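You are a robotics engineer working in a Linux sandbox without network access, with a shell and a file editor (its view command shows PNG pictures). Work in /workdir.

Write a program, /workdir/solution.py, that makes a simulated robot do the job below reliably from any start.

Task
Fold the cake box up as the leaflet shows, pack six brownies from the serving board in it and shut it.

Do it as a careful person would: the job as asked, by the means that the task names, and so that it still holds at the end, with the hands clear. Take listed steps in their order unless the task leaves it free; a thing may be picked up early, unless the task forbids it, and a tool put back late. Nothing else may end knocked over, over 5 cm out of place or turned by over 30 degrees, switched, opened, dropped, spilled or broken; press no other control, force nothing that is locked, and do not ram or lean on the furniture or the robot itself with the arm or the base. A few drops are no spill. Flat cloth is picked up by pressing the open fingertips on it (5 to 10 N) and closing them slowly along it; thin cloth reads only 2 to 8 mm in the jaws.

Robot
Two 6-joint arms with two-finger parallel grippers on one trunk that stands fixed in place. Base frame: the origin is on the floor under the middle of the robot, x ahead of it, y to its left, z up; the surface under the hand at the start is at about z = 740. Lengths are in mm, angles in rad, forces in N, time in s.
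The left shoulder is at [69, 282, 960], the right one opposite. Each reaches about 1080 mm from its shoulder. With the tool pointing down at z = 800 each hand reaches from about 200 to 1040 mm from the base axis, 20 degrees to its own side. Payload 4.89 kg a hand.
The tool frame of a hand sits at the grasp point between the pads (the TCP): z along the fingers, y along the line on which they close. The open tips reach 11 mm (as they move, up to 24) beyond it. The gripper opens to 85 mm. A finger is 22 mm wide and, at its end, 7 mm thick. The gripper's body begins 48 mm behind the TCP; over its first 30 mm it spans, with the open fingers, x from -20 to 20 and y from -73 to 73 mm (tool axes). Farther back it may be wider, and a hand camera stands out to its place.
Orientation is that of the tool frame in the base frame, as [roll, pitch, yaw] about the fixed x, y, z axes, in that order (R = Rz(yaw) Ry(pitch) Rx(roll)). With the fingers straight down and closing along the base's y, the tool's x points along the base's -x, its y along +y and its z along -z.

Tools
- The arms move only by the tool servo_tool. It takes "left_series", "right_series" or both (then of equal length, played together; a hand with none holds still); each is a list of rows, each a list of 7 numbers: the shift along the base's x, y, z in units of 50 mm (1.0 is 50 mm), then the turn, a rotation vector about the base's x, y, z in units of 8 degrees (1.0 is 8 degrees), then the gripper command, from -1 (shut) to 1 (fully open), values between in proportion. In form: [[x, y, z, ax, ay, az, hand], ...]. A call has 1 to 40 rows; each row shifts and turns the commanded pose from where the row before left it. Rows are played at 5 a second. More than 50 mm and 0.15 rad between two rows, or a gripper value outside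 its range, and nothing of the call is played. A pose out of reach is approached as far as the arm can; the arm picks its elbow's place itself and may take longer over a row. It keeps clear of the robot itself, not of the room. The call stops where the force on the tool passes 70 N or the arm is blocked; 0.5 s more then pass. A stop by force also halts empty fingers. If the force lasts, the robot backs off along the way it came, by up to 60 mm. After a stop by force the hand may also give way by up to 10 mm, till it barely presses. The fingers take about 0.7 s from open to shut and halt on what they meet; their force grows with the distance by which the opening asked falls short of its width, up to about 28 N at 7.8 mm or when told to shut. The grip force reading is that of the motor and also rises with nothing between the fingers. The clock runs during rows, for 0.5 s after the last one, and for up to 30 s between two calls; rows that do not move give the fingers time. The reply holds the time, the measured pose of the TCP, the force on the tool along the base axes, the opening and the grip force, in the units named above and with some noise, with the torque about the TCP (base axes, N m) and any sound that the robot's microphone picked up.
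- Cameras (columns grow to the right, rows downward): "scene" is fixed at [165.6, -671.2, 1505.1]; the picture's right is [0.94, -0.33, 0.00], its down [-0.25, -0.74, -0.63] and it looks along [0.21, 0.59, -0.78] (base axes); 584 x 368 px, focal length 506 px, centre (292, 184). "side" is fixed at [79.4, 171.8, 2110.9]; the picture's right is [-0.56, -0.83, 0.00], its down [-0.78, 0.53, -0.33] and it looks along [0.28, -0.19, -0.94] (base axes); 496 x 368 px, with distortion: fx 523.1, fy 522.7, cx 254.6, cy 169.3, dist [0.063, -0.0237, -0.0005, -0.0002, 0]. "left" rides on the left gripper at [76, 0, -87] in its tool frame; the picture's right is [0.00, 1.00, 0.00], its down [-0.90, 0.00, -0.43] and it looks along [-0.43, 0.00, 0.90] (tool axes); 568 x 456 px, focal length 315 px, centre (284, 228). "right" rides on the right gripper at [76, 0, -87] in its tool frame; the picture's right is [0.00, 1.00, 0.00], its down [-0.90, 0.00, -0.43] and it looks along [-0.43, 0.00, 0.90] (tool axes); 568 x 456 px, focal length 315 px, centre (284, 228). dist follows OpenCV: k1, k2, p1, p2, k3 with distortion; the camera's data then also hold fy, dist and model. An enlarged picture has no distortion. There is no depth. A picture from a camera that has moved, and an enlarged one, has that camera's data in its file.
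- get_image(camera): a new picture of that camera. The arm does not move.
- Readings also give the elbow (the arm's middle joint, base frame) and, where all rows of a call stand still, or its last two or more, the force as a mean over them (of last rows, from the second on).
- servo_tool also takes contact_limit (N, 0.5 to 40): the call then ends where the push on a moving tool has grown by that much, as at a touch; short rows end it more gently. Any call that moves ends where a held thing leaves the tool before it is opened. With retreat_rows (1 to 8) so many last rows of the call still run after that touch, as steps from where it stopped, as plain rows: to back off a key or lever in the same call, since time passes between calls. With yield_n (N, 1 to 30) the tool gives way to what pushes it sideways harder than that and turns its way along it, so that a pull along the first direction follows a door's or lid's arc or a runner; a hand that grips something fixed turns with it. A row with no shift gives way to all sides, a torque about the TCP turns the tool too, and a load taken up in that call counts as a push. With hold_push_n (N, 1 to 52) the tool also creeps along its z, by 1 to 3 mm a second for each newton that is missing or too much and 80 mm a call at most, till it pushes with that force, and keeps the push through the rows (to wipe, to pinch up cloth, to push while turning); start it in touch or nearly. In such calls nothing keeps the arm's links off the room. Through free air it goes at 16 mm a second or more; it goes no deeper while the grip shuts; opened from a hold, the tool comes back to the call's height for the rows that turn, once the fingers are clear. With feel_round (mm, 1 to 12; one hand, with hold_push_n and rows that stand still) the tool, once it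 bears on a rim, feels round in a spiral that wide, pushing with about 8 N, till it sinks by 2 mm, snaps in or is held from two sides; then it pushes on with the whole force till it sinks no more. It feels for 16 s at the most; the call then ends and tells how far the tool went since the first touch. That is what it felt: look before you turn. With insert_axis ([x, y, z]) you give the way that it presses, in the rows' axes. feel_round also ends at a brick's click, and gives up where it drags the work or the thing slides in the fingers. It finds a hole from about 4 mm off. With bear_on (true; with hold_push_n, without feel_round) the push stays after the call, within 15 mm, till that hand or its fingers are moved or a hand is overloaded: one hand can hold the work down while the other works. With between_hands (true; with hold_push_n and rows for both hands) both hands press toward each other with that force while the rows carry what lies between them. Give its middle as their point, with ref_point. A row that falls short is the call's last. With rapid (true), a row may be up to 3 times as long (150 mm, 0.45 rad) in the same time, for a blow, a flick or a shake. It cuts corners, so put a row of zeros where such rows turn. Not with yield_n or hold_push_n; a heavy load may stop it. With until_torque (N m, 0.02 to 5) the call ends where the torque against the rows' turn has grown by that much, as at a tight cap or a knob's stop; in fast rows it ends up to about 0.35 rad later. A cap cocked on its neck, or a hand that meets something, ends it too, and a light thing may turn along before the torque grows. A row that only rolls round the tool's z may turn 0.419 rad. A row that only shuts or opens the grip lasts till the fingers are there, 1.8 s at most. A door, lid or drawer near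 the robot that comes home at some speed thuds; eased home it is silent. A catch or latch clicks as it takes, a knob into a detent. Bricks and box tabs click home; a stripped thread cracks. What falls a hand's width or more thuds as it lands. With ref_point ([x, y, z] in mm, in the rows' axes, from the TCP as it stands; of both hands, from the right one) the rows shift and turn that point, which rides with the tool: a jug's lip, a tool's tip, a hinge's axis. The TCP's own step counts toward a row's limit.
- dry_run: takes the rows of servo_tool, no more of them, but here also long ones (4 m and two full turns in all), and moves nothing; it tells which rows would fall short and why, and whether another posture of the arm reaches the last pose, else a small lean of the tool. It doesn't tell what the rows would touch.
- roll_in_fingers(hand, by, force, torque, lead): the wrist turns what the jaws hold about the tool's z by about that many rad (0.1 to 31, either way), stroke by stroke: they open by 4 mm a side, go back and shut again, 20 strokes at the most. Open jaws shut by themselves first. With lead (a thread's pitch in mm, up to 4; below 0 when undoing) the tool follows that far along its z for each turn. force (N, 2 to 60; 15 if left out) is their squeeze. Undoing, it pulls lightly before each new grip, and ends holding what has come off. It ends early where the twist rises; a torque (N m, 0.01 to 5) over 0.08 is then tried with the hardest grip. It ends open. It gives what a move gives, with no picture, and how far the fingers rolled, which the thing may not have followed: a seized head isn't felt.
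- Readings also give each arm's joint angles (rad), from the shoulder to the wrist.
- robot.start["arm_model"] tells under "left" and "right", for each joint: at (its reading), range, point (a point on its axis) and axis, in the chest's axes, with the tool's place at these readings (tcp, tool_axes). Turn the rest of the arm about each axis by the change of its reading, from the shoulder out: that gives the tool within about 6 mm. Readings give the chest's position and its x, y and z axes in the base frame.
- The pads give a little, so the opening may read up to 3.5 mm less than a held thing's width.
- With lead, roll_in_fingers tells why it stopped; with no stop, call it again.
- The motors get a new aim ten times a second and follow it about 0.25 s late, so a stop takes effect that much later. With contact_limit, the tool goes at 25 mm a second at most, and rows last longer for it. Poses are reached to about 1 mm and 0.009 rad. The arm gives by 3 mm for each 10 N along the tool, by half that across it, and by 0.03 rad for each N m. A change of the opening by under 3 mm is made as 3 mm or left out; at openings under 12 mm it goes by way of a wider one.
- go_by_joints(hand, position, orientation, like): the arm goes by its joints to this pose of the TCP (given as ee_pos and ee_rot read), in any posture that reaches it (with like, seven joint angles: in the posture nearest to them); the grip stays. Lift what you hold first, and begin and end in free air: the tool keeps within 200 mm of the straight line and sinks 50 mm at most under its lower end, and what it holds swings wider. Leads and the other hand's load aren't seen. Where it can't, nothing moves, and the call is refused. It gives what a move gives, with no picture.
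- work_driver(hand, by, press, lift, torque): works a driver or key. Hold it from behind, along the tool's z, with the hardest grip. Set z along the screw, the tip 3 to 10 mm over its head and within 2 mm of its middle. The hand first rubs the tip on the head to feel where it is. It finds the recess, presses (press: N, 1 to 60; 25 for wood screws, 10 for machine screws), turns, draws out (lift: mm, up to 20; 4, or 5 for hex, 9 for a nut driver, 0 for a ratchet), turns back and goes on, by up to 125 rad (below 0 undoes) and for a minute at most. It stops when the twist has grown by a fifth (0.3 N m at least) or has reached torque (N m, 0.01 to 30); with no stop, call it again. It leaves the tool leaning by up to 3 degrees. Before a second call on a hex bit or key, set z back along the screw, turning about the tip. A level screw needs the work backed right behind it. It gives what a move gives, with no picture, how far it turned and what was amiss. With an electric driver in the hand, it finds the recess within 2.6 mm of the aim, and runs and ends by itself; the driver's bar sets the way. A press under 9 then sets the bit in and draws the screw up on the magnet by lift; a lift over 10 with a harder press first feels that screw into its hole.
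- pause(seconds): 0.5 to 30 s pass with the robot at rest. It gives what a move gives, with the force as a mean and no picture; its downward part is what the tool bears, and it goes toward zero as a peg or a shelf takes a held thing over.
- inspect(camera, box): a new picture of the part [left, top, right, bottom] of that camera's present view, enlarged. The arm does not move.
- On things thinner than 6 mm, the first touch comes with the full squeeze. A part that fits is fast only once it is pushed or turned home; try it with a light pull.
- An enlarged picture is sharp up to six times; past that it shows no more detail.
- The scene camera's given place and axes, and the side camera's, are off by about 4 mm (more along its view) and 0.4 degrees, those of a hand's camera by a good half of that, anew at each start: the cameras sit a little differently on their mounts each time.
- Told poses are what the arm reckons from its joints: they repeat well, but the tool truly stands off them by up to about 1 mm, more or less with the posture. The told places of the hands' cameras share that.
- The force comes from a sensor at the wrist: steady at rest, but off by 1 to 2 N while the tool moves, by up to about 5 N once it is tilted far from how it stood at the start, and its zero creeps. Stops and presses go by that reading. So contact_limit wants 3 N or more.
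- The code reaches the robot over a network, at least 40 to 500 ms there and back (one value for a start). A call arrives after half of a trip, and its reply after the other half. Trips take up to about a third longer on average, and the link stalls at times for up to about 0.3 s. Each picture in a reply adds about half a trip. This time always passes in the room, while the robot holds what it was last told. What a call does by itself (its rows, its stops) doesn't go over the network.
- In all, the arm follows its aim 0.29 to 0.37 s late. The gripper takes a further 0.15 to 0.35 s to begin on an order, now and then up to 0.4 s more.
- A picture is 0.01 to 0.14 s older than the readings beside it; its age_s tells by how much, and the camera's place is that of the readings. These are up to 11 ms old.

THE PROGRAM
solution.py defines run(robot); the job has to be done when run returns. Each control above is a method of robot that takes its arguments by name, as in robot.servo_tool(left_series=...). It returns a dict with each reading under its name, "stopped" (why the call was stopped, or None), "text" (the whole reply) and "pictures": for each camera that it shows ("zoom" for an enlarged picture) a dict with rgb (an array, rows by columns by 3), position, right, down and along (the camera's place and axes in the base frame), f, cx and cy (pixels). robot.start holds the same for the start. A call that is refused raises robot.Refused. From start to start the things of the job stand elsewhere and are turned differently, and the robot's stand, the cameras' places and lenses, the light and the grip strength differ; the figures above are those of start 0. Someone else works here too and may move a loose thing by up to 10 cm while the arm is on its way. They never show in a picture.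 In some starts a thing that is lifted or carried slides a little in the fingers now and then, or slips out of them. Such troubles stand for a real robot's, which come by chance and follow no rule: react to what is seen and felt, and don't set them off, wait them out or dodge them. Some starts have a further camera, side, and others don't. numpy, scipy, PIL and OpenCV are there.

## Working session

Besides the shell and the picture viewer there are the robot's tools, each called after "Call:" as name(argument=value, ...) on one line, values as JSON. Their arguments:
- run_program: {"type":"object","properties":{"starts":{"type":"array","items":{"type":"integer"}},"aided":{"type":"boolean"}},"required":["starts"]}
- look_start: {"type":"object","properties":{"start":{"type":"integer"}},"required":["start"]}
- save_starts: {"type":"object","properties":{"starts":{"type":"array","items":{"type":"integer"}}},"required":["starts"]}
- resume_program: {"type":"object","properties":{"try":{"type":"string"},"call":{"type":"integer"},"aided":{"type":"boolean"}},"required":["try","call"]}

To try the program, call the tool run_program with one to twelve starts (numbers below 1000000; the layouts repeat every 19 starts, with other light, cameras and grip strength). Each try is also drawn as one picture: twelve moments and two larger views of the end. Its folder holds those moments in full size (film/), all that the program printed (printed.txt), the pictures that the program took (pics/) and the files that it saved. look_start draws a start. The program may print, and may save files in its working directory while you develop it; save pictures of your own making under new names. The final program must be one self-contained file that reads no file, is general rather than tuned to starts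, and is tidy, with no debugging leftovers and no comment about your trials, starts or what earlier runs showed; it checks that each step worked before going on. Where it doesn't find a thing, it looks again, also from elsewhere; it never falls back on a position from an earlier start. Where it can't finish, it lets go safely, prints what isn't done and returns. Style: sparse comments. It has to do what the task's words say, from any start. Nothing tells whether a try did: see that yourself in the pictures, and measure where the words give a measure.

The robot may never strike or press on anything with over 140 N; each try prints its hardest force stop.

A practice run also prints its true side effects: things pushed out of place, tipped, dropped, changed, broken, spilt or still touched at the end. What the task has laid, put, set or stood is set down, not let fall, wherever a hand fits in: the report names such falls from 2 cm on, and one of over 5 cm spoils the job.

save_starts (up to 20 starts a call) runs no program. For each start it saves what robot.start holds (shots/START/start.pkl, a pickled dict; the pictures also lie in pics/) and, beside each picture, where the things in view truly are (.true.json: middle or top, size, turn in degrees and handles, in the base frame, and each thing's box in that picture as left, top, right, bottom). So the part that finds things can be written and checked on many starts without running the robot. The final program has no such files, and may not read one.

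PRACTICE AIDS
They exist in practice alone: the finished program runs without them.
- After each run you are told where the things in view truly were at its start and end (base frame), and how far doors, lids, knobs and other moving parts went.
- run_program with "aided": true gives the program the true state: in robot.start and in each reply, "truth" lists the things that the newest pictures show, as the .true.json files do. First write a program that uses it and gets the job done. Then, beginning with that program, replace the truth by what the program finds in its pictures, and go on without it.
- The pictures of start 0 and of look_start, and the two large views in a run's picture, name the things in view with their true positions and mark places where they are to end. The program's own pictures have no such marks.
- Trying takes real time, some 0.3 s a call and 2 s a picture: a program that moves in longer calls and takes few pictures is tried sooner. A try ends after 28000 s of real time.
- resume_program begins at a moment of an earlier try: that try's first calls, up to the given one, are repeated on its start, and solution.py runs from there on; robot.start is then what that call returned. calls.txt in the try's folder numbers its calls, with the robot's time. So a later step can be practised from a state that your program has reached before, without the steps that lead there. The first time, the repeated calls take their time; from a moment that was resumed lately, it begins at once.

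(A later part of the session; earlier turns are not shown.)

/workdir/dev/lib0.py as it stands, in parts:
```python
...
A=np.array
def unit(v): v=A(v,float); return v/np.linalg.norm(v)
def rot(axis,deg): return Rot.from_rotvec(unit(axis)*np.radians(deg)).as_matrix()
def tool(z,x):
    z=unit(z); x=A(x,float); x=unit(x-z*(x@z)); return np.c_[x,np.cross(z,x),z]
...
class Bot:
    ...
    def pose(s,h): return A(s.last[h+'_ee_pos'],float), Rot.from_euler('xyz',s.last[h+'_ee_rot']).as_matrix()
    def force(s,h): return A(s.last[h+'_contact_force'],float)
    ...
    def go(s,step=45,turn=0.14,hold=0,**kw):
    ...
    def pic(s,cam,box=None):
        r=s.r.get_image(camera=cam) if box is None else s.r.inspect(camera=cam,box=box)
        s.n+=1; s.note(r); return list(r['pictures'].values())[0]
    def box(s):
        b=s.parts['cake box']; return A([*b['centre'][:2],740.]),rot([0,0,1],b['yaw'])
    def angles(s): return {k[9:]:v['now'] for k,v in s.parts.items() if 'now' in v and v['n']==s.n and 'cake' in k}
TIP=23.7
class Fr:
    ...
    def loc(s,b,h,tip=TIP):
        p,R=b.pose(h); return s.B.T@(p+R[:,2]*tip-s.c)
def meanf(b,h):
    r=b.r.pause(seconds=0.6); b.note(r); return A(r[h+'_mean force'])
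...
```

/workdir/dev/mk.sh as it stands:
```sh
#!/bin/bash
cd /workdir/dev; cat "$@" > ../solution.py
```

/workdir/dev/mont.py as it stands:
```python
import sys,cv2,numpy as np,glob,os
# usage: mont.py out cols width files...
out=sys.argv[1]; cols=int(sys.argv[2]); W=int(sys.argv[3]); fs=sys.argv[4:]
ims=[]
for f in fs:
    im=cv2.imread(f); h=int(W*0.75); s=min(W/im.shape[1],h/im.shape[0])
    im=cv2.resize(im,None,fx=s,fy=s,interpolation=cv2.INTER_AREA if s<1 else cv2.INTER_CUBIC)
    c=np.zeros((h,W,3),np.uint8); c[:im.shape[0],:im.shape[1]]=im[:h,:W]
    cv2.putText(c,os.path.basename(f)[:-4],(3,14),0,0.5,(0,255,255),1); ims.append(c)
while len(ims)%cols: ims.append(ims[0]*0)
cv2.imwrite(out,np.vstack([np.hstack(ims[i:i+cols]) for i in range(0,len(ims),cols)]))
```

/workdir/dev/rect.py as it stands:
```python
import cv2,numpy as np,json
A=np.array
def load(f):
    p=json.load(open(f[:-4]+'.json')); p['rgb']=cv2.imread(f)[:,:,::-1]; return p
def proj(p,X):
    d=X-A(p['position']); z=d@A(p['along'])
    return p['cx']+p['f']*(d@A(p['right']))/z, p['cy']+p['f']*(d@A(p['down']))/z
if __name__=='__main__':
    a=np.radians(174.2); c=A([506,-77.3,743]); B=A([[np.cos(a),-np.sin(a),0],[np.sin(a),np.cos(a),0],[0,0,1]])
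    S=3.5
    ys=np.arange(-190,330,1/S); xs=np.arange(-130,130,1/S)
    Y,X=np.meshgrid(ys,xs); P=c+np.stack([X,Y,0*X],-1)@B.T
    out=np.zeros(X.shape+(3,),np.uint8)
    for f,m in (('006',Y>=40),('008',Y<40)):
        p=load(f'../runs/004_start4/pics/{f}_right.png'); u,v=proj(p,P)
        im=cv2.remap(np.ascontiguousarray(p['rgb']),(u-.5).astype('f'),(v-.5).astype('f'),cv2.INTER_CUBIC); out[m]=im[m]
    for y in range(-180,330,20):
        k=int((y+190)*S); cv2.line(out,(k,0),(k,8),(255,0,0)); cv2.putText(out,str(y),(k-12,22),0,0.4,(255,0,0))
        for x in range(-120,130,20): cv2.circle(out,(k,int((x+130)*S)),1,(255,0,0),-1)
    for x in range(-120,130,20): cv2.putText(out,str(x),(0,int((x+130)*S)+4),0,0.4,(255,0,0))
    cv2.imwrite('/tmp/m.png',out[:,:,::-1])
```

Call:
run_program(starts=[4], aided=true)

```text
start 4: the program ran to its end; ended at 42 s after 28 calls; force stops 0; side effects: brownie box is still touched; picture: runs/007_start4/film.png
truly, at the start (base frame, mm): cake box middle [506.0, -77.0, 741.0], turned 174.0 degrees; brownie middle [724.0, 91.0, 759.0], turned -87.0 degrees; cake box inside top [506.0, -79.0, 743.0], turned 174.0 degrees; brownie middle [760.0, -194.0, 759.0], turned -81.0 degrees; brownie middle [735.0, 20.0, 759.0], turned -82.0 degrees; brownie middle [713.0, 163.0, 759.0], turned -80.0 degrees; brownie middle [738.0, -52.0, 759.0], turned -78.0 degrees; brownie middle [749.0, -123.0, 759.0], turned -85.0 degrees; cake box left lid wing middle [577.0, -295.0, 741.0], turned to 0.0 degrees (shut 90.0, open 0.0); cake box left back ear middle [596.0, -192.0, 741.0], turned to 0.0 degrees (shut 90.0, open 0.0); cake box lid middle [486.0, -284.0, 741.0], turned to 0.0 degrees (shut 90.0, open 0.0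); cake box lid flap middle [476.0, -380.0, 741.0], turned to 0.0 degrees (shut 90.0, open 0.0); cake box back wall middle [496.0, -183.0, 741.0], turned to -0.0 degrees (shut 90.0, open 0.0); cake box left side middle [607.0, -87.0, 741.0], turned to 0.0 degrees (shut 90.0, open 0.0); cake box right lid wing middle [394.0, -277.0, 741.0], turned to 0.0 degrees (shut 90.0, open 0.0); snowman head middle [753.0, 413.0, 767.0], turned -90.0 degrees
truly, at the end (base frame, mm): cake box middle [506.0, -77.0, 741.0], turned 174.0 degrees; brownie middle [724.0, 91.0, 759.0], turned -87.0 degrees; cake box inside top [506.0, -79.0, 743.0], turned 174.0 degrees; brownie middle [760.0, -194.0, 759.0], turned -81.0 degrees; brownie middle [735.0, 20.0, 759.0], turned -82.0 degrees; brownie middle [713.0, 163.0, 759.0], turned -80.0 degrees; brownie middle [738.0, -52.0, 759.0], turned -78.0 degrees; brownie middle [749.0, -123.0, 759.0], turned -85.0 degrees; cake box front wall middle [517.0, 29.0, 741.0], turned to 0.0 degrees (shut 90.0, open 0.0); cake box wall top middle [519.0, 51.0, 742.0], turned to -0.0 degrees (shut 90.0, open 0.0); cake box left side middle [607.0, -87.0, 741.0], turned to 0.0 degrees (shut 90.0, open 0.0); cake box left front ear middle [618.0, 20.0, 742.0], turned to 0.0 degrees (shut 90.0, open 0.0); cake box inner wall middle [521.0, 74.0, 742.0], turned to -0.0 degrees (shut 90.0, open 0.0); cake box right side middle [406.0, -67.0, 741.0], turned to 0.0 degrees (shut 90.0, open 0.0); cake box right front ear middle [417.0, 40.0, 742.0], turned to 0.0 degrees (shut 90.0, open 0.0); cake box back wall middle [496.0, -183.0, 741.0], turned to 0.0 degrees (shut 90.0, open 0.0)
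truly, parts that move: cake box left lid wing turns from 90 (shut) to 0 (open) degrees: 0 at the start, 0 to 0 on the way, 0 at the end; cake box left back ear turns from 90 (shut) to 0 (open) degrees: 0 at the start, 0 to 0 on the way, 0 at the end; cake box lid turns from 90 (shut) to 0 (open) degrees: 0 at the start, 0 to 0 on the way, 0 at the end; cake box lid flap turns from 90 (shut) to 0 (open) degrees: 0 at the start, 0 to 0 on the way, 0 at the end; cake box back wall turns from 90 (shut) to 0 (open) degrees: -0 at the start, -0 to -0 on the way, 0 at the end; cake box left side turns from 90 (shut) to 0 (open) degrees: 0 at the start, 0 to 0 on the way, 0 at the end; cake box right lid wing turns from 90 (shut) to 0 (open) degrees: 0 at the start, 0 to 0 on the way, 0 at the end; cake box front wall turns from 90 (shut) to 0 (open) degrees: -0 at the start, -0 to -0 on the way, 0 at the end
press [-20.6 -48.8   2.9] [-2.6 -1.3 15.5]
p 9.9 [-20.4 -49.    2.5] [-2.5 -1.3 15.6]
pause 11.2 [-20.5 -49.    2.5] [-2.6 -1.  15.6]
pause 12.3 [-20.5 -49.    2.5] [-2.6 -1.1 15.2]
pause5 17.9 [-20.5 -49.    2.5] [-2.2 -1.2 15.8]
other 18.8 [-20.5 -49.    2.5] [-2.4 -1.4 15.3]
other 19.9 [-20.5 -49.    2.5] [-2.4 -0.9 15.1]
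other 20.8 [-20.5 -49.    2.5] [-2.4 -1.2 15.1]
same 21.7 [-20.5 -49.    2.5] [-2.1 -0.9 15.4]
same 22.6 [-20.6 -49.    2.5] [-2.1 -1.  15.4]
same 23.5 [-20.6 -49.    2.5] [-2.3 -1.1 15.2]
same-2 24.4 [-20.6 -49.    2.5] [-3.3 -0.9 17.9]
same-2 25.3 [-20.6 -49.    2.4] [-4.   0.2 22.6]
same-2 26.2 [-20.6 -49.    2.4] [-5.6  1.  27.4]
both 27.1 [-20.6 -49.    2.4] [-5.2  0.8 27.2]
both 28.0 [-20.6 -49.    2.4] [-5.1  1.  27.1]
both 28.9 [-20.7 -49.    2.4] [-5.3  1.  27.4]
bear 30.8 [-20.7 -49.    2.5] [-3.1 -0.8 18.2]
other 31.7 [-20.7 -49.    2.5] [-3.7 -0.4 19.9]
other 32.6 [-20.7 -49.    2.4] [-3.6 -0.4 20.1]
other 33.5 [-20.7 -49.    2.4] [-3.8  0.  20.3]
other cl 34.5 [-20.8 -49.    2.5] [-3.7 -0.3 19.5]
pause5 40.0 [-20.8 -49.    2.4] [-3.4 -0.2 20. ]
same+1 40.9 [-20.9 -49.1   2.5] [-3.2 -0.7 17.5]
same 41.8 [-20.9 -49.1   2.5] [-2.9 -0.7 17.9]
```

```bash
cd /workdir/dev; cat >> lib0.py <<'EOF'
def bear(b,F,h,p,z,x,n=25,g=0):
    b.go(**{h:[F.tip([p[0],p[1],40],z,x,g),F.tip([p[0],p[1],14],z,x,g)]})
    b.go(**{h:F.tip([p[0],p[1],-2],z,x,g)},contact_limit=3,step=1.5)
    q=F.loc(b,h)
    b.go(**{h:b.cmd[h]},hold=5,hold_push_n=n,bear_on=True,insert_axis=[0,0,-1])
    print('bear',q,F.loc(b,h),meanf(b,h))
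    return q
EOF
cat > e3.py <<'EOF'
def run(robot):
    b=Bot(robot); c,B=b.box(); F=Fr(c,B)
    zl=[0,0.4,-0.9]
    b.go(left=F.tip([0,-50,200],zl,[0,-1,0],0), right=F.tip([-135,20,200],[0,-0.3,-1],[0,1,0],0))
    bear(b,F,'left',[-20,-50],zl,[0,-1,0],30)
    def ang(): 
        b.pic('right'); return b.angles().get('left side')
    for name,zr,xr,off,g,tip in [('outer',[0,0,-1],[0,1,0],7,0,TIP),('narrow',[0,0,-1],[1,0,0],11,0,TIP)]:
      for pre in [3,6]:
        x0=-121-off-5
        b.go(right=[F.tip([x0,20,40],zr,xr,g,tip),F.tip([x0,20,6],zr,xr,g,tip)])
        b.go(right=F.tip([x0,20,-2],zr,xr,g,tip),contact_limit=3,step=1.5)
        p=F.loc(b,'right',tip)
        b.go(right=F.tip(p+[0,0,0.2],zr,xr,g,tip))
        f0=meanf(b,'right')
        b.go(right=F.tip(p+[15,0,0.2],zr,xr,g,tip),contact_limit=3,step=1.5)
        p=F.loc(b,'right',tip); print(name,pre,'edge',p,B.T@(meanf(b,'right')-f0))
        for dz in [0,1,2,4,8]:
            b.go(right=F.tip(p+[pre+dz*dz/80,0,dz],zr,xr,g,tip),step=0.7)
            f=B.T@(meanf(b,'right')-f0); print(dz,F.loc(b,'right',tip),f,ang(),b.force('left'))
        b.go(right=F.tip(p+[-10,0,20],zr,xr,g,tip)); print('rel',ang())
EOF
./mk.sh lib0.py e3.py
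```

```text
(no output)
```

Call:
run_program(starts=[4], aided=true)

```text
start 4: the program ran to its end; ended at 107 s after 97 calls; force stops 0; side effects: brownie box is still touched; picture: runs/008_start4/film.png
truly, at the start (base frame, mm): cake box middle [506.0, -77.0, 741.0], turned 174.0 degrees; brownie middle [724.0, 91.0, 759.0], turned -87.0 degrees; cake box inside top [506.0, -79.0, 743.0], turned 174.0 degrees; brownie middle [760.0, -194.0, 759.0], turned -81.0 degrees; brownie middle [735.0, 20.0, 759.0], turned -82.0 degrees; brownie middle [713.0, 163.0, 759.0], turned -80.0 degrees; brownie middle [738.0, -52.0, 759.0], turned -78.0 degrees; brownie middle [749.0, -123.0, 759.0], turned -85.0 degrees; cake box left lid wing middle [577.0, -295.0, 741.0], turned to 0.0 degrees (shut 90.0, open 0.0); cake box left back ear middle [596.0, -192.0, 741.0], turned to 0.0 degrees (shut 90.0, open 0.0); cake box lid middle [486.0, -284.0, 741.0], turned to 0.0 degrees (shut 90.0, open 0.0); cake box lid flap middle [476.0, -380.0, 741.0], turned to 0.0 degrees (shut 90.0, open 0.0); cake box back wall middle [496.0, -183.0, 741.0], turned to -0.0 degrees (shut 90.0, open 0.0); cake box left side middle [607.0, -87.0, 741.0], turned to 0.0 degrees (shut 90.0, open 0.0); cake box right lid wing middle [394.0, -277.0, 741.0], turned to 0.0 degrees (shut 90.0, open 0.0); snowman head middle [753.0, 413.0, 767.0], turned -90.0 degrees
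truly, at the end (base frame, mm): cake box middle [503.0, -76.0, 741.0], turned 172.0 degrees; brownie middle [724.0, 91.0, 759.0], turned -87.0 degrees; cake box inside top [503.0, -78.0, 743.0], turned 172.0 degrees; brownie middle [760.0, -194.0, 759.0], turned -81.0 degrees; brownie middle [735.0, 20.0, 759.0], turned -82.0 degrees; brownie middle [713.0, 163.0, 759.0], turned -80.0 degrees; brownie middle [738.0, -52.0, 759.0], turned -78.0 degrees; brownie middle [749.0, -123.0, 759.0], turned -85.0 degrees; cake box front wall middle [518.0, 29.0, 742.0], turned to 0.1 degrees (shut 90.0, open 0.0); cake box left side middle [603.0, -90.0, 741.0], turned to 0.0 degrees (shut 90.0, open 0.0); cake box wall top middle [521.0, 52.0, 742.0], turned to -0.0 degrees (shut 90.0, open 0.0); cake box left front ear middle [618.0, 16.0, 741.0], turned to 0.0 degrees (shut 90.0, open 0.0); cake box inner wall middle [524.0, 74.0, 742.0], turned to -0.0 degrees (shut 90.0, open 0.0); cake box left back ear middle [588.0, -195.0, 741.0], turned to 0.0 degrees (shut 90.0, open 0.0); cake box right front ear middle [418.0, 45.0, 742.0], turned to 0.0 degrees (shut 90.0, open 0.0); cake box right side middle [403.0, -62.0, 741.0], turned to 0.0 degrees (shut 90.0, open 0.0)
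truly, parts that move: cake box left lid wing turns from 90 (shut) to 0 (open) degrees: 0 at the start, 0 to 0 on the way, 0 at the end; cake box left back ear turns from 90 (shut) to 0 (open) degrees: 0 at the start, 0 to 0 on the way, 0 at the end; cake box lid turns from 90 (shut) to 0 (open) degrees: 0 at the start, 0 to 0 on the way, 0 at the end; cake box lid flap turns from 90 (shut) to 0 (open) degrees: 0 at the start, 0 to 0 on the way, 0 at the end; cake box back wall turns from 90 (shut) to 0 (open) degrees: -0 at the start, -0 to -0 on the way, 0 at the end; cake box left side turns from 90 (shut) to 0 (open) degrees: 0 at the start, 0 to 11.6 on the way, 0 at the end; cake box right lid wing turns from 90 (shut) to 0 (open) degrees: 0 at the start, 0 to 0 on the way, 0 at the end; cake box front wall turns from 90 (shut) to 0 (open) degrees: -0 at the start, -0 to 0.1 on the way, 0.1 at the end
bear [-21.1 -49.    7.1] [-21.1 -49.1   6.8] [-7.7  2.5 28.5]
outer 3 edge [-126.9   21.1    0.7] [-2.4  0.2  0.4]
0 [-126.    21.2    0.5] [-7.9  0.1 -0.1] 0.1 [-6.8  2.  28.5]
1 [-125.9   21.2    1.4] [-8.4  0.2 -0.7] 1.1 [-7.2  2.2 28.8]
2 [-125.9   21.3    2. ] [-7.4  2.4 -1.1] 2.1 [-7.3  2.2 28.6]
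4 [-125.6   21.2    3.8] [-7.2  2.5 -2.1] 4.9 [-7.3  2.1 28.6]
8 [-123.2   20.6    8.2] [-0.1 -0.2 -0.6] 0.2 [-5.5  1.1 30.4]
rel 0.2
outer 6 edge [-126.5   19.4    0.7] [-2.7  0.   0.3]
0 [-124.8   19.8    0.6] [-11.5   0.8  -0.2] 0.8 [-6.8  1.3 30.6]
1 [-124.3   20.1    1.3] [-10.6   1.   -0.7] 2.0 [-7.2  1.3 31.1]
2 [-124.4   20.     2.3] [-9.7  2.9 -1.1] 3.3 [-7.2  1.5 31.1]
4 [-124.2   20.3    3.6] [-9.8  2.7 -1.5] 5.5 [-7.1  1.4 31. ]
8 [-123.3   20.3    7.4] [-9.6  2.5 -2.7] 11.1 [-7.5  1.6 31. ]
rel 0.0
narrow 3 edge [-130.3   20.     0.7] [-3.2  0.3 -0. ]
0 [-130.1   20.1    0.5] [-8.7  0.2 -0.4] 0.4 [-6.7  1.1 31. ]
1 [-130.    20.2    1.2] [-8.7  0.1 -0.4] 1.4 [-7.3  1.3 31. ]
2 [-129.7   20.4    1.8] [-8.6  0.1 -0.9] 2.8 [-7.3  0.6 31.1]
4 [-129.7   20.1    4.3] [-7.9  0.  -2.2] 5.0 [-7.4  1.1 30.9]
8 [-126.3   20.1    8.4] [-0.4  0.3 -0.6] 0.8 [-6.8  0.7 30.5]
rel 0.8
narrow 6 edge [-129.8   20.     0.8] [-1.8  0.2 -0.2]
0 [-128.4   20.9    1.1] [-13.2   3.4  -0. ] 1.6 [-8.   2.  31.2]
1 [-127.8   21.4    1.9] [-12.3   1.7  -0.2] 3.1 [-8.7  1.6 31.3]
2 [-127.7   21.4    2.8] [-11.5   3.6  -0.7] 3.9 [-8.6  1.8 31.7]
4 [-127.3   21.4    3.8] [-11.4   3.3  -2.2] 5.8 [-9.3  2.  31.6]
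8 [-126.4   21.6    7.7] [-11.6   3.2  -3.3] 11.6 [-9.5  1.9 31.5]
rel 0.0
```

```bash
cd /workdir/dev; cat > e5.py <<'EOF'
def run(robot):
    b=Bot(robot); c,B=b.box(); F=Fr(c,B)
    zl=[0,0.4,-0.9]
    b.go(left=F.tip([0,-50,200],zl,[0,-1,0],0), right=F.tip([-135,20,200],[0,-0.3,-1],[0,1,0],0))
    bear(b,F,'left',[10,-30],zl,[0,-1,0],35)
    def ang(): 
        b.pic('right'); return b.angles().get('left side')
    zr,xr=[0,0,-1],[0,1,0]; y=10
    x0=-134
    b.go(right=[F.tip([x0,y,40],zr,xr),F.tip([x0,y,6],zr,xr)])
    b.go(right=F.tip([x0,y,-2],zr,xr),contact_limit=3,step=1.5)
    p=F.loc(b,'right')
    b.go(right=F.tip(p+[0,0,0.2],zr,xr))
    f0=meanf(b,'right')
    b.go(right=F.tip(p+[15,0,0.2],zr,xr),contact_limit=3,step=1.5)
    p=F.loc(b,'right'); print('edge',p,B.T@(meanf(b,'right')-f0))
    def rep(tag):
        f=B.T@(meanf(b,'right')-f0); q=F.loc(b,'right'); a=ang(); 
        t=np.radians(a or 0); r=A([-np.cos(t),np.sin(t)])*39.7
        print(tag,q,f,a,'tau',round(-(r[1]*f[0]-r[0]*f[2])))
    b.go(right=F.tip(p+[6,0,0],zr,xr),step=1)
    for a in [10,20,30,40]:
        t=np.radians(a)
        b.go(right=F.tip(p+[6*(1-a/80)+39.7*(1-np.cos(t)),0,39.7*np.sin(t)],zr,xr),step=1.5); rep(a)
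    b.go(right=F.tip(p+[-5,0,26],zr,xr),step=3); rep('rel')
    b.go(right=F.tip(p+[-5,0,2],zr,xr),step=10)
EOF
./mk.sh lib0.py e5.py
```

```text
(no output)
```

Call:
run_program(starts=[4], aided=true)

```text
start 4: the program ran to its end; ended at 38 s after 28 calls; force stops 0; side effects: brownie box is still touched; picture: runs/009_start4/film.png
truly, at the start (base frame, mm): cake box middle [506.0, -77.0, 741.0], turned 174.0 degrees; brownie middle [724.0, 91.0, 759.0], turned -87.0 degrees; cake box inside top [506.0, -79.0, 743.0], turned 174.0 degrees; brownie middle [760.0, -194.0, 759.0], turned -81.0 degrees; brownie middle [735.0, 20.0, 759.0], turned -82.0 degrees; brownie middle [713.0, 163.0, 759.0], turned -80.0 degrees; brownie middle [738.0, -52.0, 759.0], turned -78.0 degrees; brownie middle [749.0, -123.0, 759.0], turned -85.0 degrees; cake box left lid wing middle [577.0, -295.0, 741.0], turned to 0.0 degrees (shut 90.0, open 0.0); cake box left back ear middle [596.0, -192.0, 741.0], turned to 0.0 degrees (shut 90.0, open 0.0); cake box lid middle [486.0, -284.0, 741.0], turned to 0.0 degrees (shut 90.0, open 0.0); cake box lid flap middle [476.0, -380.0, 741.0], turned to 0.0 degrees (shut 90.0, open 0.0); cake box back wall middle [496.0, -183.0, 741.0], turned to -0.0 degrees (shut 90.0, open 0.0); cake box left side middle [607.0, -87.0, 741.0], turned to 0.0 degrees (shut 90.0, open 0.0); cake box right lid wing middle [394.0, -277.0, 741.0], turned to 0.0 degrees (shut 90.0, open 0.0); snowman head middle [753.0, 413.0, 767.0], turned -90.0 degrees
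truly, at the end (base frame, mm): cake box middle [507.0, -78.0, 741.0], turned 174.0 degrees; brownie middle [724.0, 91.0, 759.0], turned -87.0 degrees; cake box inside top [507.0, -79.0, 743.0], turned 174.0 degrees; brownie middle [760.0, -194.0, 759.0], turned -81.0 degrees; brownie middle [735.0, 20.0, 759.0], turned -82.0 degrees; brownie middle [713.0, 163.0, 759.0], turned -80.0 degrees; brownie middle [738.0, -52.0, 759.0], turned -78.0 degrees; brownie middle [749.0, -123.0, 759.0], turned -85.0 degrees; cake box left side middle [607.0, -88.0, 741.0], turned to 0.0 degrees (shut 90.0, open 0.0); cake box front wall middle [517.0, 28.0, 741.0], turned to 0.0 degrees (shut 90.0, open 0.0); cake box wall top middle [520.0, 51.0, 742.0], turned to -0.0 degrees (shut 90.0, open 0.0); cake box left back ear middle [596.0, -193.0, 741.0], turned to 0.0 degrees (shut 90.0, open 0.0); cake box right side middle [406.0, -67.0, 741.0], turned to 0.1 degrees (shut 90.0, open 0.0); cake box inner wall middle [522.0, 73.0, 742.0], turned to -0.0 degrees (shut 90.0, open 0.0); cake box right front ear middle [417.0, 39.0, 742.0], turned to 0.0 degrees (shut 90.0, open 0.0); cake box left front ear middle [618.0, 19.0, 742.0], turned to 0.0 degrees (shut 90.0, open 0.0)
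truly, parts that move: cake box left lid wing turns from 90 (shut) to 0 (open) degrees: 0 at the start, 0 to 0 on the way, 0 at the end; cake box left back ear turns from 90 (shut) to 0 (open) degrees: 0 at the start, 0 to 0 on the way, 0 at the end; cake box lid turns from 90 (shut) to 0 (open) degrees: 0 at the start, 0 to 0 on the way, 0 at the end; cake box lid flap turns from 90 (shut) to 0 (open) degrees: 0 at the start, 0 to 0 on the way, 0 at the end; cake box back wall turns from 90 (shut) to 0 (open) degrees: -0 at the start, -0 to -0 on the way, 0 at the end; cake box left side turns from 90 (shut) to 0 (open) degrees: 0 at the start, 0 to 10.1 on the way, 0 at the end; cake box right lid wing turns from 90 (shut) to 0 (open) degrees: 0 at the start, 0 to 0 on the way, 0 at the end; cake box front wall turns from 90 (shut) to 0 (open) degrees: -0 at the start, -0 to -0 on the way, 0 at the end
bear [  9.  -28.9   7.1] [  9.  -29.    6.8] [-9.2  2.8 33.9]
edge [-126.8   11.2    0.5] [-2.8  0.4  0.2]
10 [-125.1   11.5    7.1] [-10.9   0.9  -2.7] 10.1 tau 182
20 [-119.8   11.    13.5] [-0.3  0.1 -0.5] 0.0 tau 21
30 [-118.8   11.1   19.7] [-0.2  0.2 -0.6] 0.0 tau 25
40 [-115.6   11.    25.4] [-0.4  0.4 -0.8] 0.0 tau 32
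rel [-133.    11.    25.9] [ 0.3  0.2 -0. ] 0.0 tau 1
```

```bash
cd /workdir/dev; cat > e5.py <<'EOF'
def run(robot):
    b=Bot(robot); c,B=b.box(); F=Fr(c,B)
    zl=[0.3,0.3,-0.9]
    zl=[-0.35,0.2,-0.9]
    b.go(left=F.tip([0,-50,200],zl,[0,-1,0],0), right=F.tip([-135,20,200],[0,-0.3,-1],[0,1,0],0))
    bear(b,F,'left',[30,0],zl,[0,-1,0],45)
    def ang(): 
        b.pic('right'); return b.angles().get('left side')
    zr,xr=[0,0,-1],[0,1,0]; y=5
    x0=-134
    b.go(right=[F.tip([x0,y,40],zr,xr),F.tip([x0,y,6],zr,xr)])
    b.go(right=F.tip([x0,y,-2],zr,xr),contact_limit=3,step=1.5)
    p=F.loc(b,'right')
    b.go(right=F.tip(p+[0,0,2],zr,xr))
    f0=meanf(b,'right')
    b.go(right=F.tip(p+[0,0,0],zr,xr))
    b.go(right=F.tip(p+[15,0,0.],zr,xr),contact_limit=3,step=1.5)
    p=F.loc(b,'right'); print('edge',p,B.T@(meanf(b,'right')-f0))
    def rep(tag):
        f=B.T@(meanf(b,'right')-f0); q=F.loc(b,'right'); a=ang(); 
        t=np.radians(a or 0); r=A([-np.cos(t),np.sin(t)])*39.7
        print(tag,q,f,a,'tau',round(-(r[1]*f[0]-r[0]*f[2])))
    b.go(right=F.tip(p+[10,0,0],zr,xr),step=1); rep(0)
    for a in [8,16,24,32,40,50]:
        t=np.radians(a)
        b.go(right=F.tip(p+[10*(1-a/100)+39.7*(1-np.cos(t)),0,39.7*np.sin(t)*0.9],zr,xr),step=1.5); rep(a)
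    b.go(right=F.tip(p+[10,0,20],zr,xr),step=3); rep('back')
    b.go(right=F.tip(p+[-5,0,5],zr,xr),step=3); rep('rel')
EOF
./mk.sh lib0.py e5.py
```

```text
(no output)
```

Call:
run_program(starts=[4], aided=true)

```text
start 4: the program ran to its end; ended at 48 s after 39 calls; force stops 0; side effects: brownie box is still touched; picture: runs/010_start4/film.png
truly, at the start (base frame, mm): cake box middle [506.0, -77.0, 741.0], turned 174.0 degrees; brownie middle [724.0, 91.0, 759.0], turned -87.0 degrees; cake box inside top [506.0, -79.0, 743.0], turned 174.0 degrees; brownie middle [760.0, -194.0, 759.0], turned -81.0 degrees; brownie middle [735.0, 20.0, 759.0], turned -82.0 degrees; brownie middle [713.0, 163.0, 759.0], turned -80.0 degrees; brownie middle [738.0, -52.0, 759.0], turned -78.0 degrees; brownie middle [749.0, -123.0, 759.0], turned -85.0 degrees; cake box left lid wing middle [577.0, -295.0, 741.0], turned to 0.0 degrees (shut 90.0, open 0.0); cake box left back ear middle [596.0, -192.0, 741.0], turned to 0.0 degrees (shut 90.0, open 0.0); cake box lid middle [486.0, -284.0, 741.0], turned to 0.0 degrees (shut 90.0, open 0.0); cake box lid flap middle [476.0, -380.0, 741.0], turned to 0.0 degrees (shut 90.0, open 0.0); cake box back wall middle [496.0, -183.0, 741.0], turned to -0.0 degrees (shut 90.0, open 0.0); cake box left side middle [607.0, -87.0, 741.0], turned to 0.0 degrees (shut 90.0, open 0.0); cake box right lid wing middle [394.0, -277.0, 741.0], turned to 0.0 degrees (shut 90.0, open 0.0); snowman head middle [753.0, 413.0, 767.0], turned -90.0 degrees
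truly, at the end (base frame, mm): cake box middle [507.0, -78.0, 741.0], turned 174.0 degrees; brownie middle [724.0, 91.0, 759.0], turned -87.0 degrees; cake box inside top [506.0, -80.0, 743.0], turned 174.0 degrees; brownie middle [760.0, -194.0, 759.0], turned -81.0 degrees; brownie middle [735.0, 20.0, 759.0], turned -82.0 degrees; brownie middle [713.0, 163.0, 759.0], turned -80.0 degrees; brownie middle [738.0, -52.0, 759.0], turned -78.0 degrees; brownie middle [749.0, -123.0, 759.0], turned -85.0 degrees; cake box left side middle [607.0, -88.0, 743.0], turned to 5.7 degrees (shut 90.0, open 0.0); cake box right side middle [406.0, -68.0, 741.0], turned to 0.2 degrees (shut 90.0, open 0.0); cake box left back ear middle [596.0, -193.0, 743.0], turned to 0.1 degrees (shut 90.0, open 0.0); cake box front wall middle [517.0, 28.0, 742.0], turned to 0.0 degrees (shut 90.0, open 0.0); cake box back wall middle [496.0, -184.0, 741.0], turned to 0.2 degrees (shut 90.0, open 0.0); cake box left front ear middle [617.0, 19.0, 743.0], turned to -0.0 degrees (shut 90.0, open 0.0); cake box right front ear middle [417.0, 39.0, 742.0], turned to 0.0 degrees (shut 90.0, open 0.0); cake box right back ear middle [396.0, -173.0, 742.0], turned to 0.1 degrees (shut 90.0, open 0.0)
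truly, parts that move: cake box left lid wing turns from 90 (shut) to 0 (open) degrees: 0 at the start, 0 to 0 on the way, 0 at the end; cake box left back ear turns from 90 (shut) to 0 (open) degrees: 0 at the start, 0 to 0.1 on the way, 0.1 at the end; cake box lid turns from 90 (shut) to 0 (open) degrees: 0 at the start, 0 to 0 on the way, 0 at the end; cake box lid flap turns from 90 (shut) to 0 (open) degrees: 0 at the start, 0 to 0 on the way, 0 at the end; cake box back wall turns from 90 (shut) to 0 (open) degrees: -0 at the start, -0 to 0.2 on the way, 0.2 at the end; cake box left side turns from 90 (shut) to 0 (open) degrees: 0 at the start, 0 to 21.3 on the way, 5.7 at the end; cake box right lid wing turns from 90 (shut) to 0 (open) degrees: 0 at the start, 0 to 0 on the way, 0 at the end; cake box front wall turns from 90 (shut) to 0 (open) degrees: -0 at the start, -0 to -0 on the way, 0 at the end
bear [29.9  0.8  6. ] [29.6  0.9  4.5] [-6.8  5.6 44.7]
edge [-129.4    6.4   -0.1] [ 0.8 -0.3  1.3]
0 [-125.2    6.2    1.4] [-15.2   0.9  -0.5] 1.9 tau 40
8 [-124.7    6.4    5.5] [-13.1   2.   -1.7] 8.3 tau 143
16 [-124.1    6.5    9.7] [-12.6   2.   -2.7] 14.3 tau 228
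24 [-122.8    6.3   14.3] [-11.1   0.9  -2.1] 21.3 tau 239
32 [-117.8    6.1   18.3] [ 0.2  0.3 -0.2] 5.7 tau 7
40 [-115.4    5.8   22.4] [ 0.1  0.3 -0.2] 5.7 tau 6
50 [-111.2    5.7   26.6] [ 0.  -0.  -0.2] 5.7 tau 9
back [-120.2    6.2   19.7] [0.4 0.6 0.2] 5.7 tau -9
rel [-135.8    5.9    4.3] [0.4 0.1 0.4] 5.7 tau -17
```

```bash
cd /workdir/dev
cat > e6.py <<'EOF'
def run(robot):
    b=Bot(robot)
    P=A([480,60,900.]); 
    al=unit([0,1,0]); 
    Rr=tool(rot([1,0,0],-25.5)@al,[0,0,1])
    print(Rr@A([-.43,0,.9]))
    cam=A([480,-330,1000.])
    b.go(left=(P,tool([0,0,-1],[-1,0,0]),0),right=(cam-Rr@A([76,0,-87.]),Rr,85))
    out=[]
    for x,g in [([-1,0,0],0),([0,1,0],0),([0,1,0],45),([0,1,0],85)]:
        b.go(left=(P,tool([0,0,-1],x),g),hold=4); p=b.pic('right',[184,30,384,330]); out.append((p,b.pose('left')))
    p=b.pic('right'); out.append((p,b.pose('left')))
    p=b.pic('scene'); out.append((p,b.pose('left')))
    p=b.pic('side'); out.append((p,b.pose('left')))
    pickle.dump((out,{k:v for k,v in b.last.items() if k!='pictures'}),open('g.pkl','wb'))
EOF
./mk.sh lib0.py e6.py
```

```text
(no output)
```

Call:
run_program(starts=[4])

```text
start 4: the program ran to its end; ended at 14 s after 12 calls; force stops 0; side effects: none; picture: runs/011_start4/film.png
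truly, at the start (base frame, mm): cake box middle [506.0, -77.0, 741.0], turned 174.0 degrees; brownie middle [724.0, 91.0, 759.0], turned -87.0 degrees; cake box inside top [506.0, -79.0, 743.0], turned 174.0 degrees; brownie middle [760.0, -194.0, 759.0], turned -81.0 degrees; brownie middle [735.0, 20.0, 759.0], turned -82.0 degrees; brownie middle [713.0, 163.0, 759.0], turned -80.0 degrees; brownie middle [738.0, -52.0, 759.0], turned -78.0 degrees; brownie middle [749.0, -123.0, 759.0], turned -85.0 degrees; cake box left lid wing middle [577.0, -295.0, 741.0], turned to 0.0 degrees (shut 90.0, open 0.0); cake box left back ear middle [596.0, -192.0, 741.0], turned to 0.0 degrees (shut 90.0, open 0.0); cake box lid middle [486.0, -284.0, 741.0], turned to 0.0 degrees (shut 90.0, open 0.0); cake box lid flap middle [476.0, -380.0, 741.0], turned to 0.0 degrees (shut 90.0, open 0.0); cake box back wall middle [496.0, -183.0, 741.0], turned to -0.0 degrees (shut 90.0, open 0.0); cake box left side middle [607.0, -87.0, 741.0], turned to 0.0 degrees (shut 90.0, open 0.0); cake box right lid wing middle [394.0, -277.0, 741.0], turned to 0.0 degrees (shut 90.0, open 0.0); snowman head middle [753.0, 413.0, 767.0], turned -90.0 degrees
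truly, at the end (base frame, mm): cake box middle [506.0, -77.0, 741.0], turned 174.0 degrees; brownie middle [724.0, 91.0, 759.0], turned -87.0 degrees; cake box inside top [506.0, -79.0, 743.0], turned 174.0 degrees; brownie middle [760.0, -194.0, 759.0], turned -81.0 degrees; brownie middle [735.0, 20.0, 759.0], turned -82.0 degrees; brownie middle [713.0, 163.0, 759.0], turned -80.0 degrees; brownie middle [738.0, -52.0, 759.0], turned -78.0 degrees; brownie middle [749.0, -123.0, 759.0], turned -85.0 degrees; cake box lid middle [486.0, -284.0, 741.0], turned to 0.0 degrees (shut 90.0, open 0.0); cake box wall top middle [519.0, 51.0, 741.0], turned to 0.0 degrees (shut 90.0, open 0.0); cake box inner wall middle [521.0, 74.0, 741.0], turned to 0.0 degrees (shut 90.0, open 0.0); cake box front wall middle [517.0, 28.0, 741.0], turned to -0.0 degrees (shut 90.0, open 0.0); cake box right front ear middle [416.0, 39.0, 741.0], turned to 0.0 degrees (shut 90.0, open 0.0); cake box right lid wing middle [394.0, -277.0, 741.0], turned to 0.0 degrees (shut 90.0, open 0.0); cake box lid flap middle [476.0, -380.0, 741.0], turned to 0.0 degrees (shut 90.0, open 0.0); cake box left lid wing middle [577.0, -295.0, 741.0], turned to 0.0 degrees (shut 90.0, open 0.0)
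truly, parts that move: cake box left lid wing turns from 90 (shut) to 0 (open) degrees: 0 at the start, 0 to 0 on the way, 0 at the end; cake box left back ear turns from 90 (shut) to 0 (open) degrees: 0 at the start, 0 to 0 on the way, 0 at the end; cake box lid turns from 90 (shut) to 0 (open) degrees: 0 at the start, 0 to 0 on the way, 0 at the end; cake box lid flap turns from 90 (shut) to 0 (open) degrees: 0 at the start, 0 to 0 on the way, 0 at the end; cake box back wall turns from 90 (shut) to 0 (open) degrees: -0 at the start, -0 to -0 on the way, -0 at the end; cake box left side turns from 90 (shut) to 0 (open) degrees: 0 at the start, 0 to 0 on the way, 0 at the end; cake box right lid wing turns from 90 (shut) to 0 (open) degrees: 0 at the start, 0 to 0 on the way, 0 at the end; cake box wall top turns from 90 (shut) to 0 (open) degrees: 0 at the start, 0 to 0 on the way, 0 at the end
[ 0.   0.6 -0.8]
```

```bash
cd /workdir/dev; sed -i 's/rot(\[1,0,0\],-25.5)/rot([1,0,0],25.5)/' e6.py; ./mk.sh lib0.py e6.py
```

```text
(no output)
```

Call:
run_program(starts=[4], aided=true)

```text
start 4: the program ran to its end; ended at 16 s after 12 calls; force stops 0; side effects: none; picture: runs/012_start4/film.png
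truly, at the start (base frame, mm): cake box middle [506.0, -77.0, 741.0], turned 174.0 degrees; brownie middle [724.0, 91.0, 759.0], turned -87.0 degrees; cake box inside top [506.0, -79.0, 743.0], turned 174.0 degrees; brownie middle [760.0, -194.0, 759.0], turned -81.0 degrees; brownie middle [735.0, 20.0, 759.0], turned -82.0 degrees; brownie middle [713.0, 163.0, 759.0], turned -80.0 degrees; brownie middle [738.0, -52.0, 759.0], turned -78.0 degrees; brownie middle [749.0, -123.0, 759.0], turned -85.0 degrees; cake box left lid wing middle [577.0, -295.0, 741.0], turned to 0.0 degrees (shut 90.0, open 0.0); cake box left back ear middle [596.0, -192.0, 741.0], turned to 0.0 degrees (shut 90.0, open 0.0); cake box lid middle [486.0, -284.0, 741.0], turned to 0.0 degrees (shut 90.0, open 0.0); cake box lid flap middle [476.0, -380.0, 741.0], turned to 0.0 degrees (shut 90.0, open 0.0); cake box back wall middle [496.0, -183.0, 741.0], turned to -0.0 degrees (shut 90.0, open 0.0); cake box left side middle [607.0, -87.0, 741.0], turned to 0.0 degrees (shut 90.0, open 0.0); cake box right lid wing middle [394.0, -277.0, 741.0], turned to 0.0 degrees (shut 90.0, open 0.0); snowman head middle [753.0, 413.0, 767.0], turned -90.0 degrees
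truly, at the end (base frame, mm): cake box middle [506.0, -77.0, 741.0], turned 174.0 degrees; brownie middle [724.0, 91.0, 759.0], turned -87.0 degrees; cake box inside top [506.0, -79.0, 743.0], turned 174.0 degrees; brownie middle [760.0, -194.0, 759.0], turned -81.0 degrees; brownie middle [735.0, 20.0, 759.0], turned -82.0 degrees; brownie middle [713.0, 163.0, 759.0], turned -80.0 degrees; brownie middle [738.0, -52.0, 759.0], turned -78.0 degrees; brownie middle [749.0, -123.0, 759.0], turned -85.0 degrees; cake box wall top middle [519.0, 51.0, 741.0], turned to 0.0 degrees (shut 90.0, open 0.0); cake box inner wall middle [521.0, 74.0, 741.0], turned to 0.0 degrees (shut 90.0, open 0.0); cake box front wall middle [517.0, 28.0, 741.0], turned to -0.0 degrees (shut 90.0, open 0.0); cake box right front ear middle [416.0, 39.0, 741.0], turned to 0.0 degrees (shut 90.0, open 0.0); cake box left front ear middle [617.0, 20.0, 741.0], turned to 0.0 degrees (shut 90.0, open 0.0); cake box right side middle [406.0, -67.0, 741.0], turned to 0.0 degrees (shut 90.0, open 0.0); cake box back wall middle [496.0, -183.0, 741.0], turned to -0.0 degrees (shut 90.0, open 0.0); cake box lid middle [486.0, -284.0, 741.0], turned to 0.0 degrees (shut 90.0, open 0.0)
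truly, parts that move: cake box left lid wing turns from 90 (shut) to 0 (open) degrees: 0 at the start, 0 to 0 on the way, 0 at the end; cake box left back ear turns from 90 (shut) to 0 (open) degrees: 0 at the start, 0 to 0 on the way, 0 at the end; cake box lid turns from 90 (shut) to 0 (open) degrees: 0 at the start, 0 to 0 on the way, 0 at the end; cake box lid flap turns from 90 (shut) to 0 (open) degrees: 0 at the start, 0 to 0 on the way, 0 at the end; cake box back wall turns from 90 (shut) to 0 (open) degrees: -0 at the start, -0 to -0 on the way, -0 at the end; cake box left side turns from 90 (shut) to 0 (open) degrees: 0 at the start, 0 to 0 on the way, 0 at the end; cake box right lid wing turns from 90 (shut) to 0 (open) degrees: 0 at the start, 0 to 0 on the way, 0 at the end; cake box wall top turns from 90 (shut) to 0 (open) degrees: 0 at the start, 0 to 0 on the way, 0 at the end
[ 0.  1. -0.]
```

```bash
cd /workdir/dev; cat > /tmp/g.py <<'EOF'
import pickle,cv2,numpy as np,sys
sys.path.insert(0,'/workdir/dev')
from rect import proj
A=np.array
out,last=pickle.load(open('/workdir/runs/012_start4/g.pkl','rb'))
ims=[];S=2.2
for p,(q,R) in out[:4]:
    xs=np.arange(-110,110,1/S); zs=np.arange(300,-40,-1/S)
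    X,Z=np.meshgrid(xs,zs); P=q+np.stack([X,0*X,Z],-1)
    u,v=proj(p,P); im=cv2.remap(p['rgb'],(u-.5).astype('f'),(v-.5).astype('f'),cv2.INTER_CUBIC)
    im=(255*(im/255.)**0.55).astype('u1')
    for z in range(-20,300,20):
        cv2.putText(im,str(z),(0,int((300-z)*S)+4),0,0.4,(255,0,0))
        for x in range(-100,110,20): cv2.circle(im,(int((x+110)*S),int((300-z)*S)),1,(255,0,0),-1)
    ims.append(im)
cv2.imwrite('/tmp/m.png',np.hstack(ims)[:,:,::-1])
EOF
python3 /tmp/g.py
```

```text
(no output)
```

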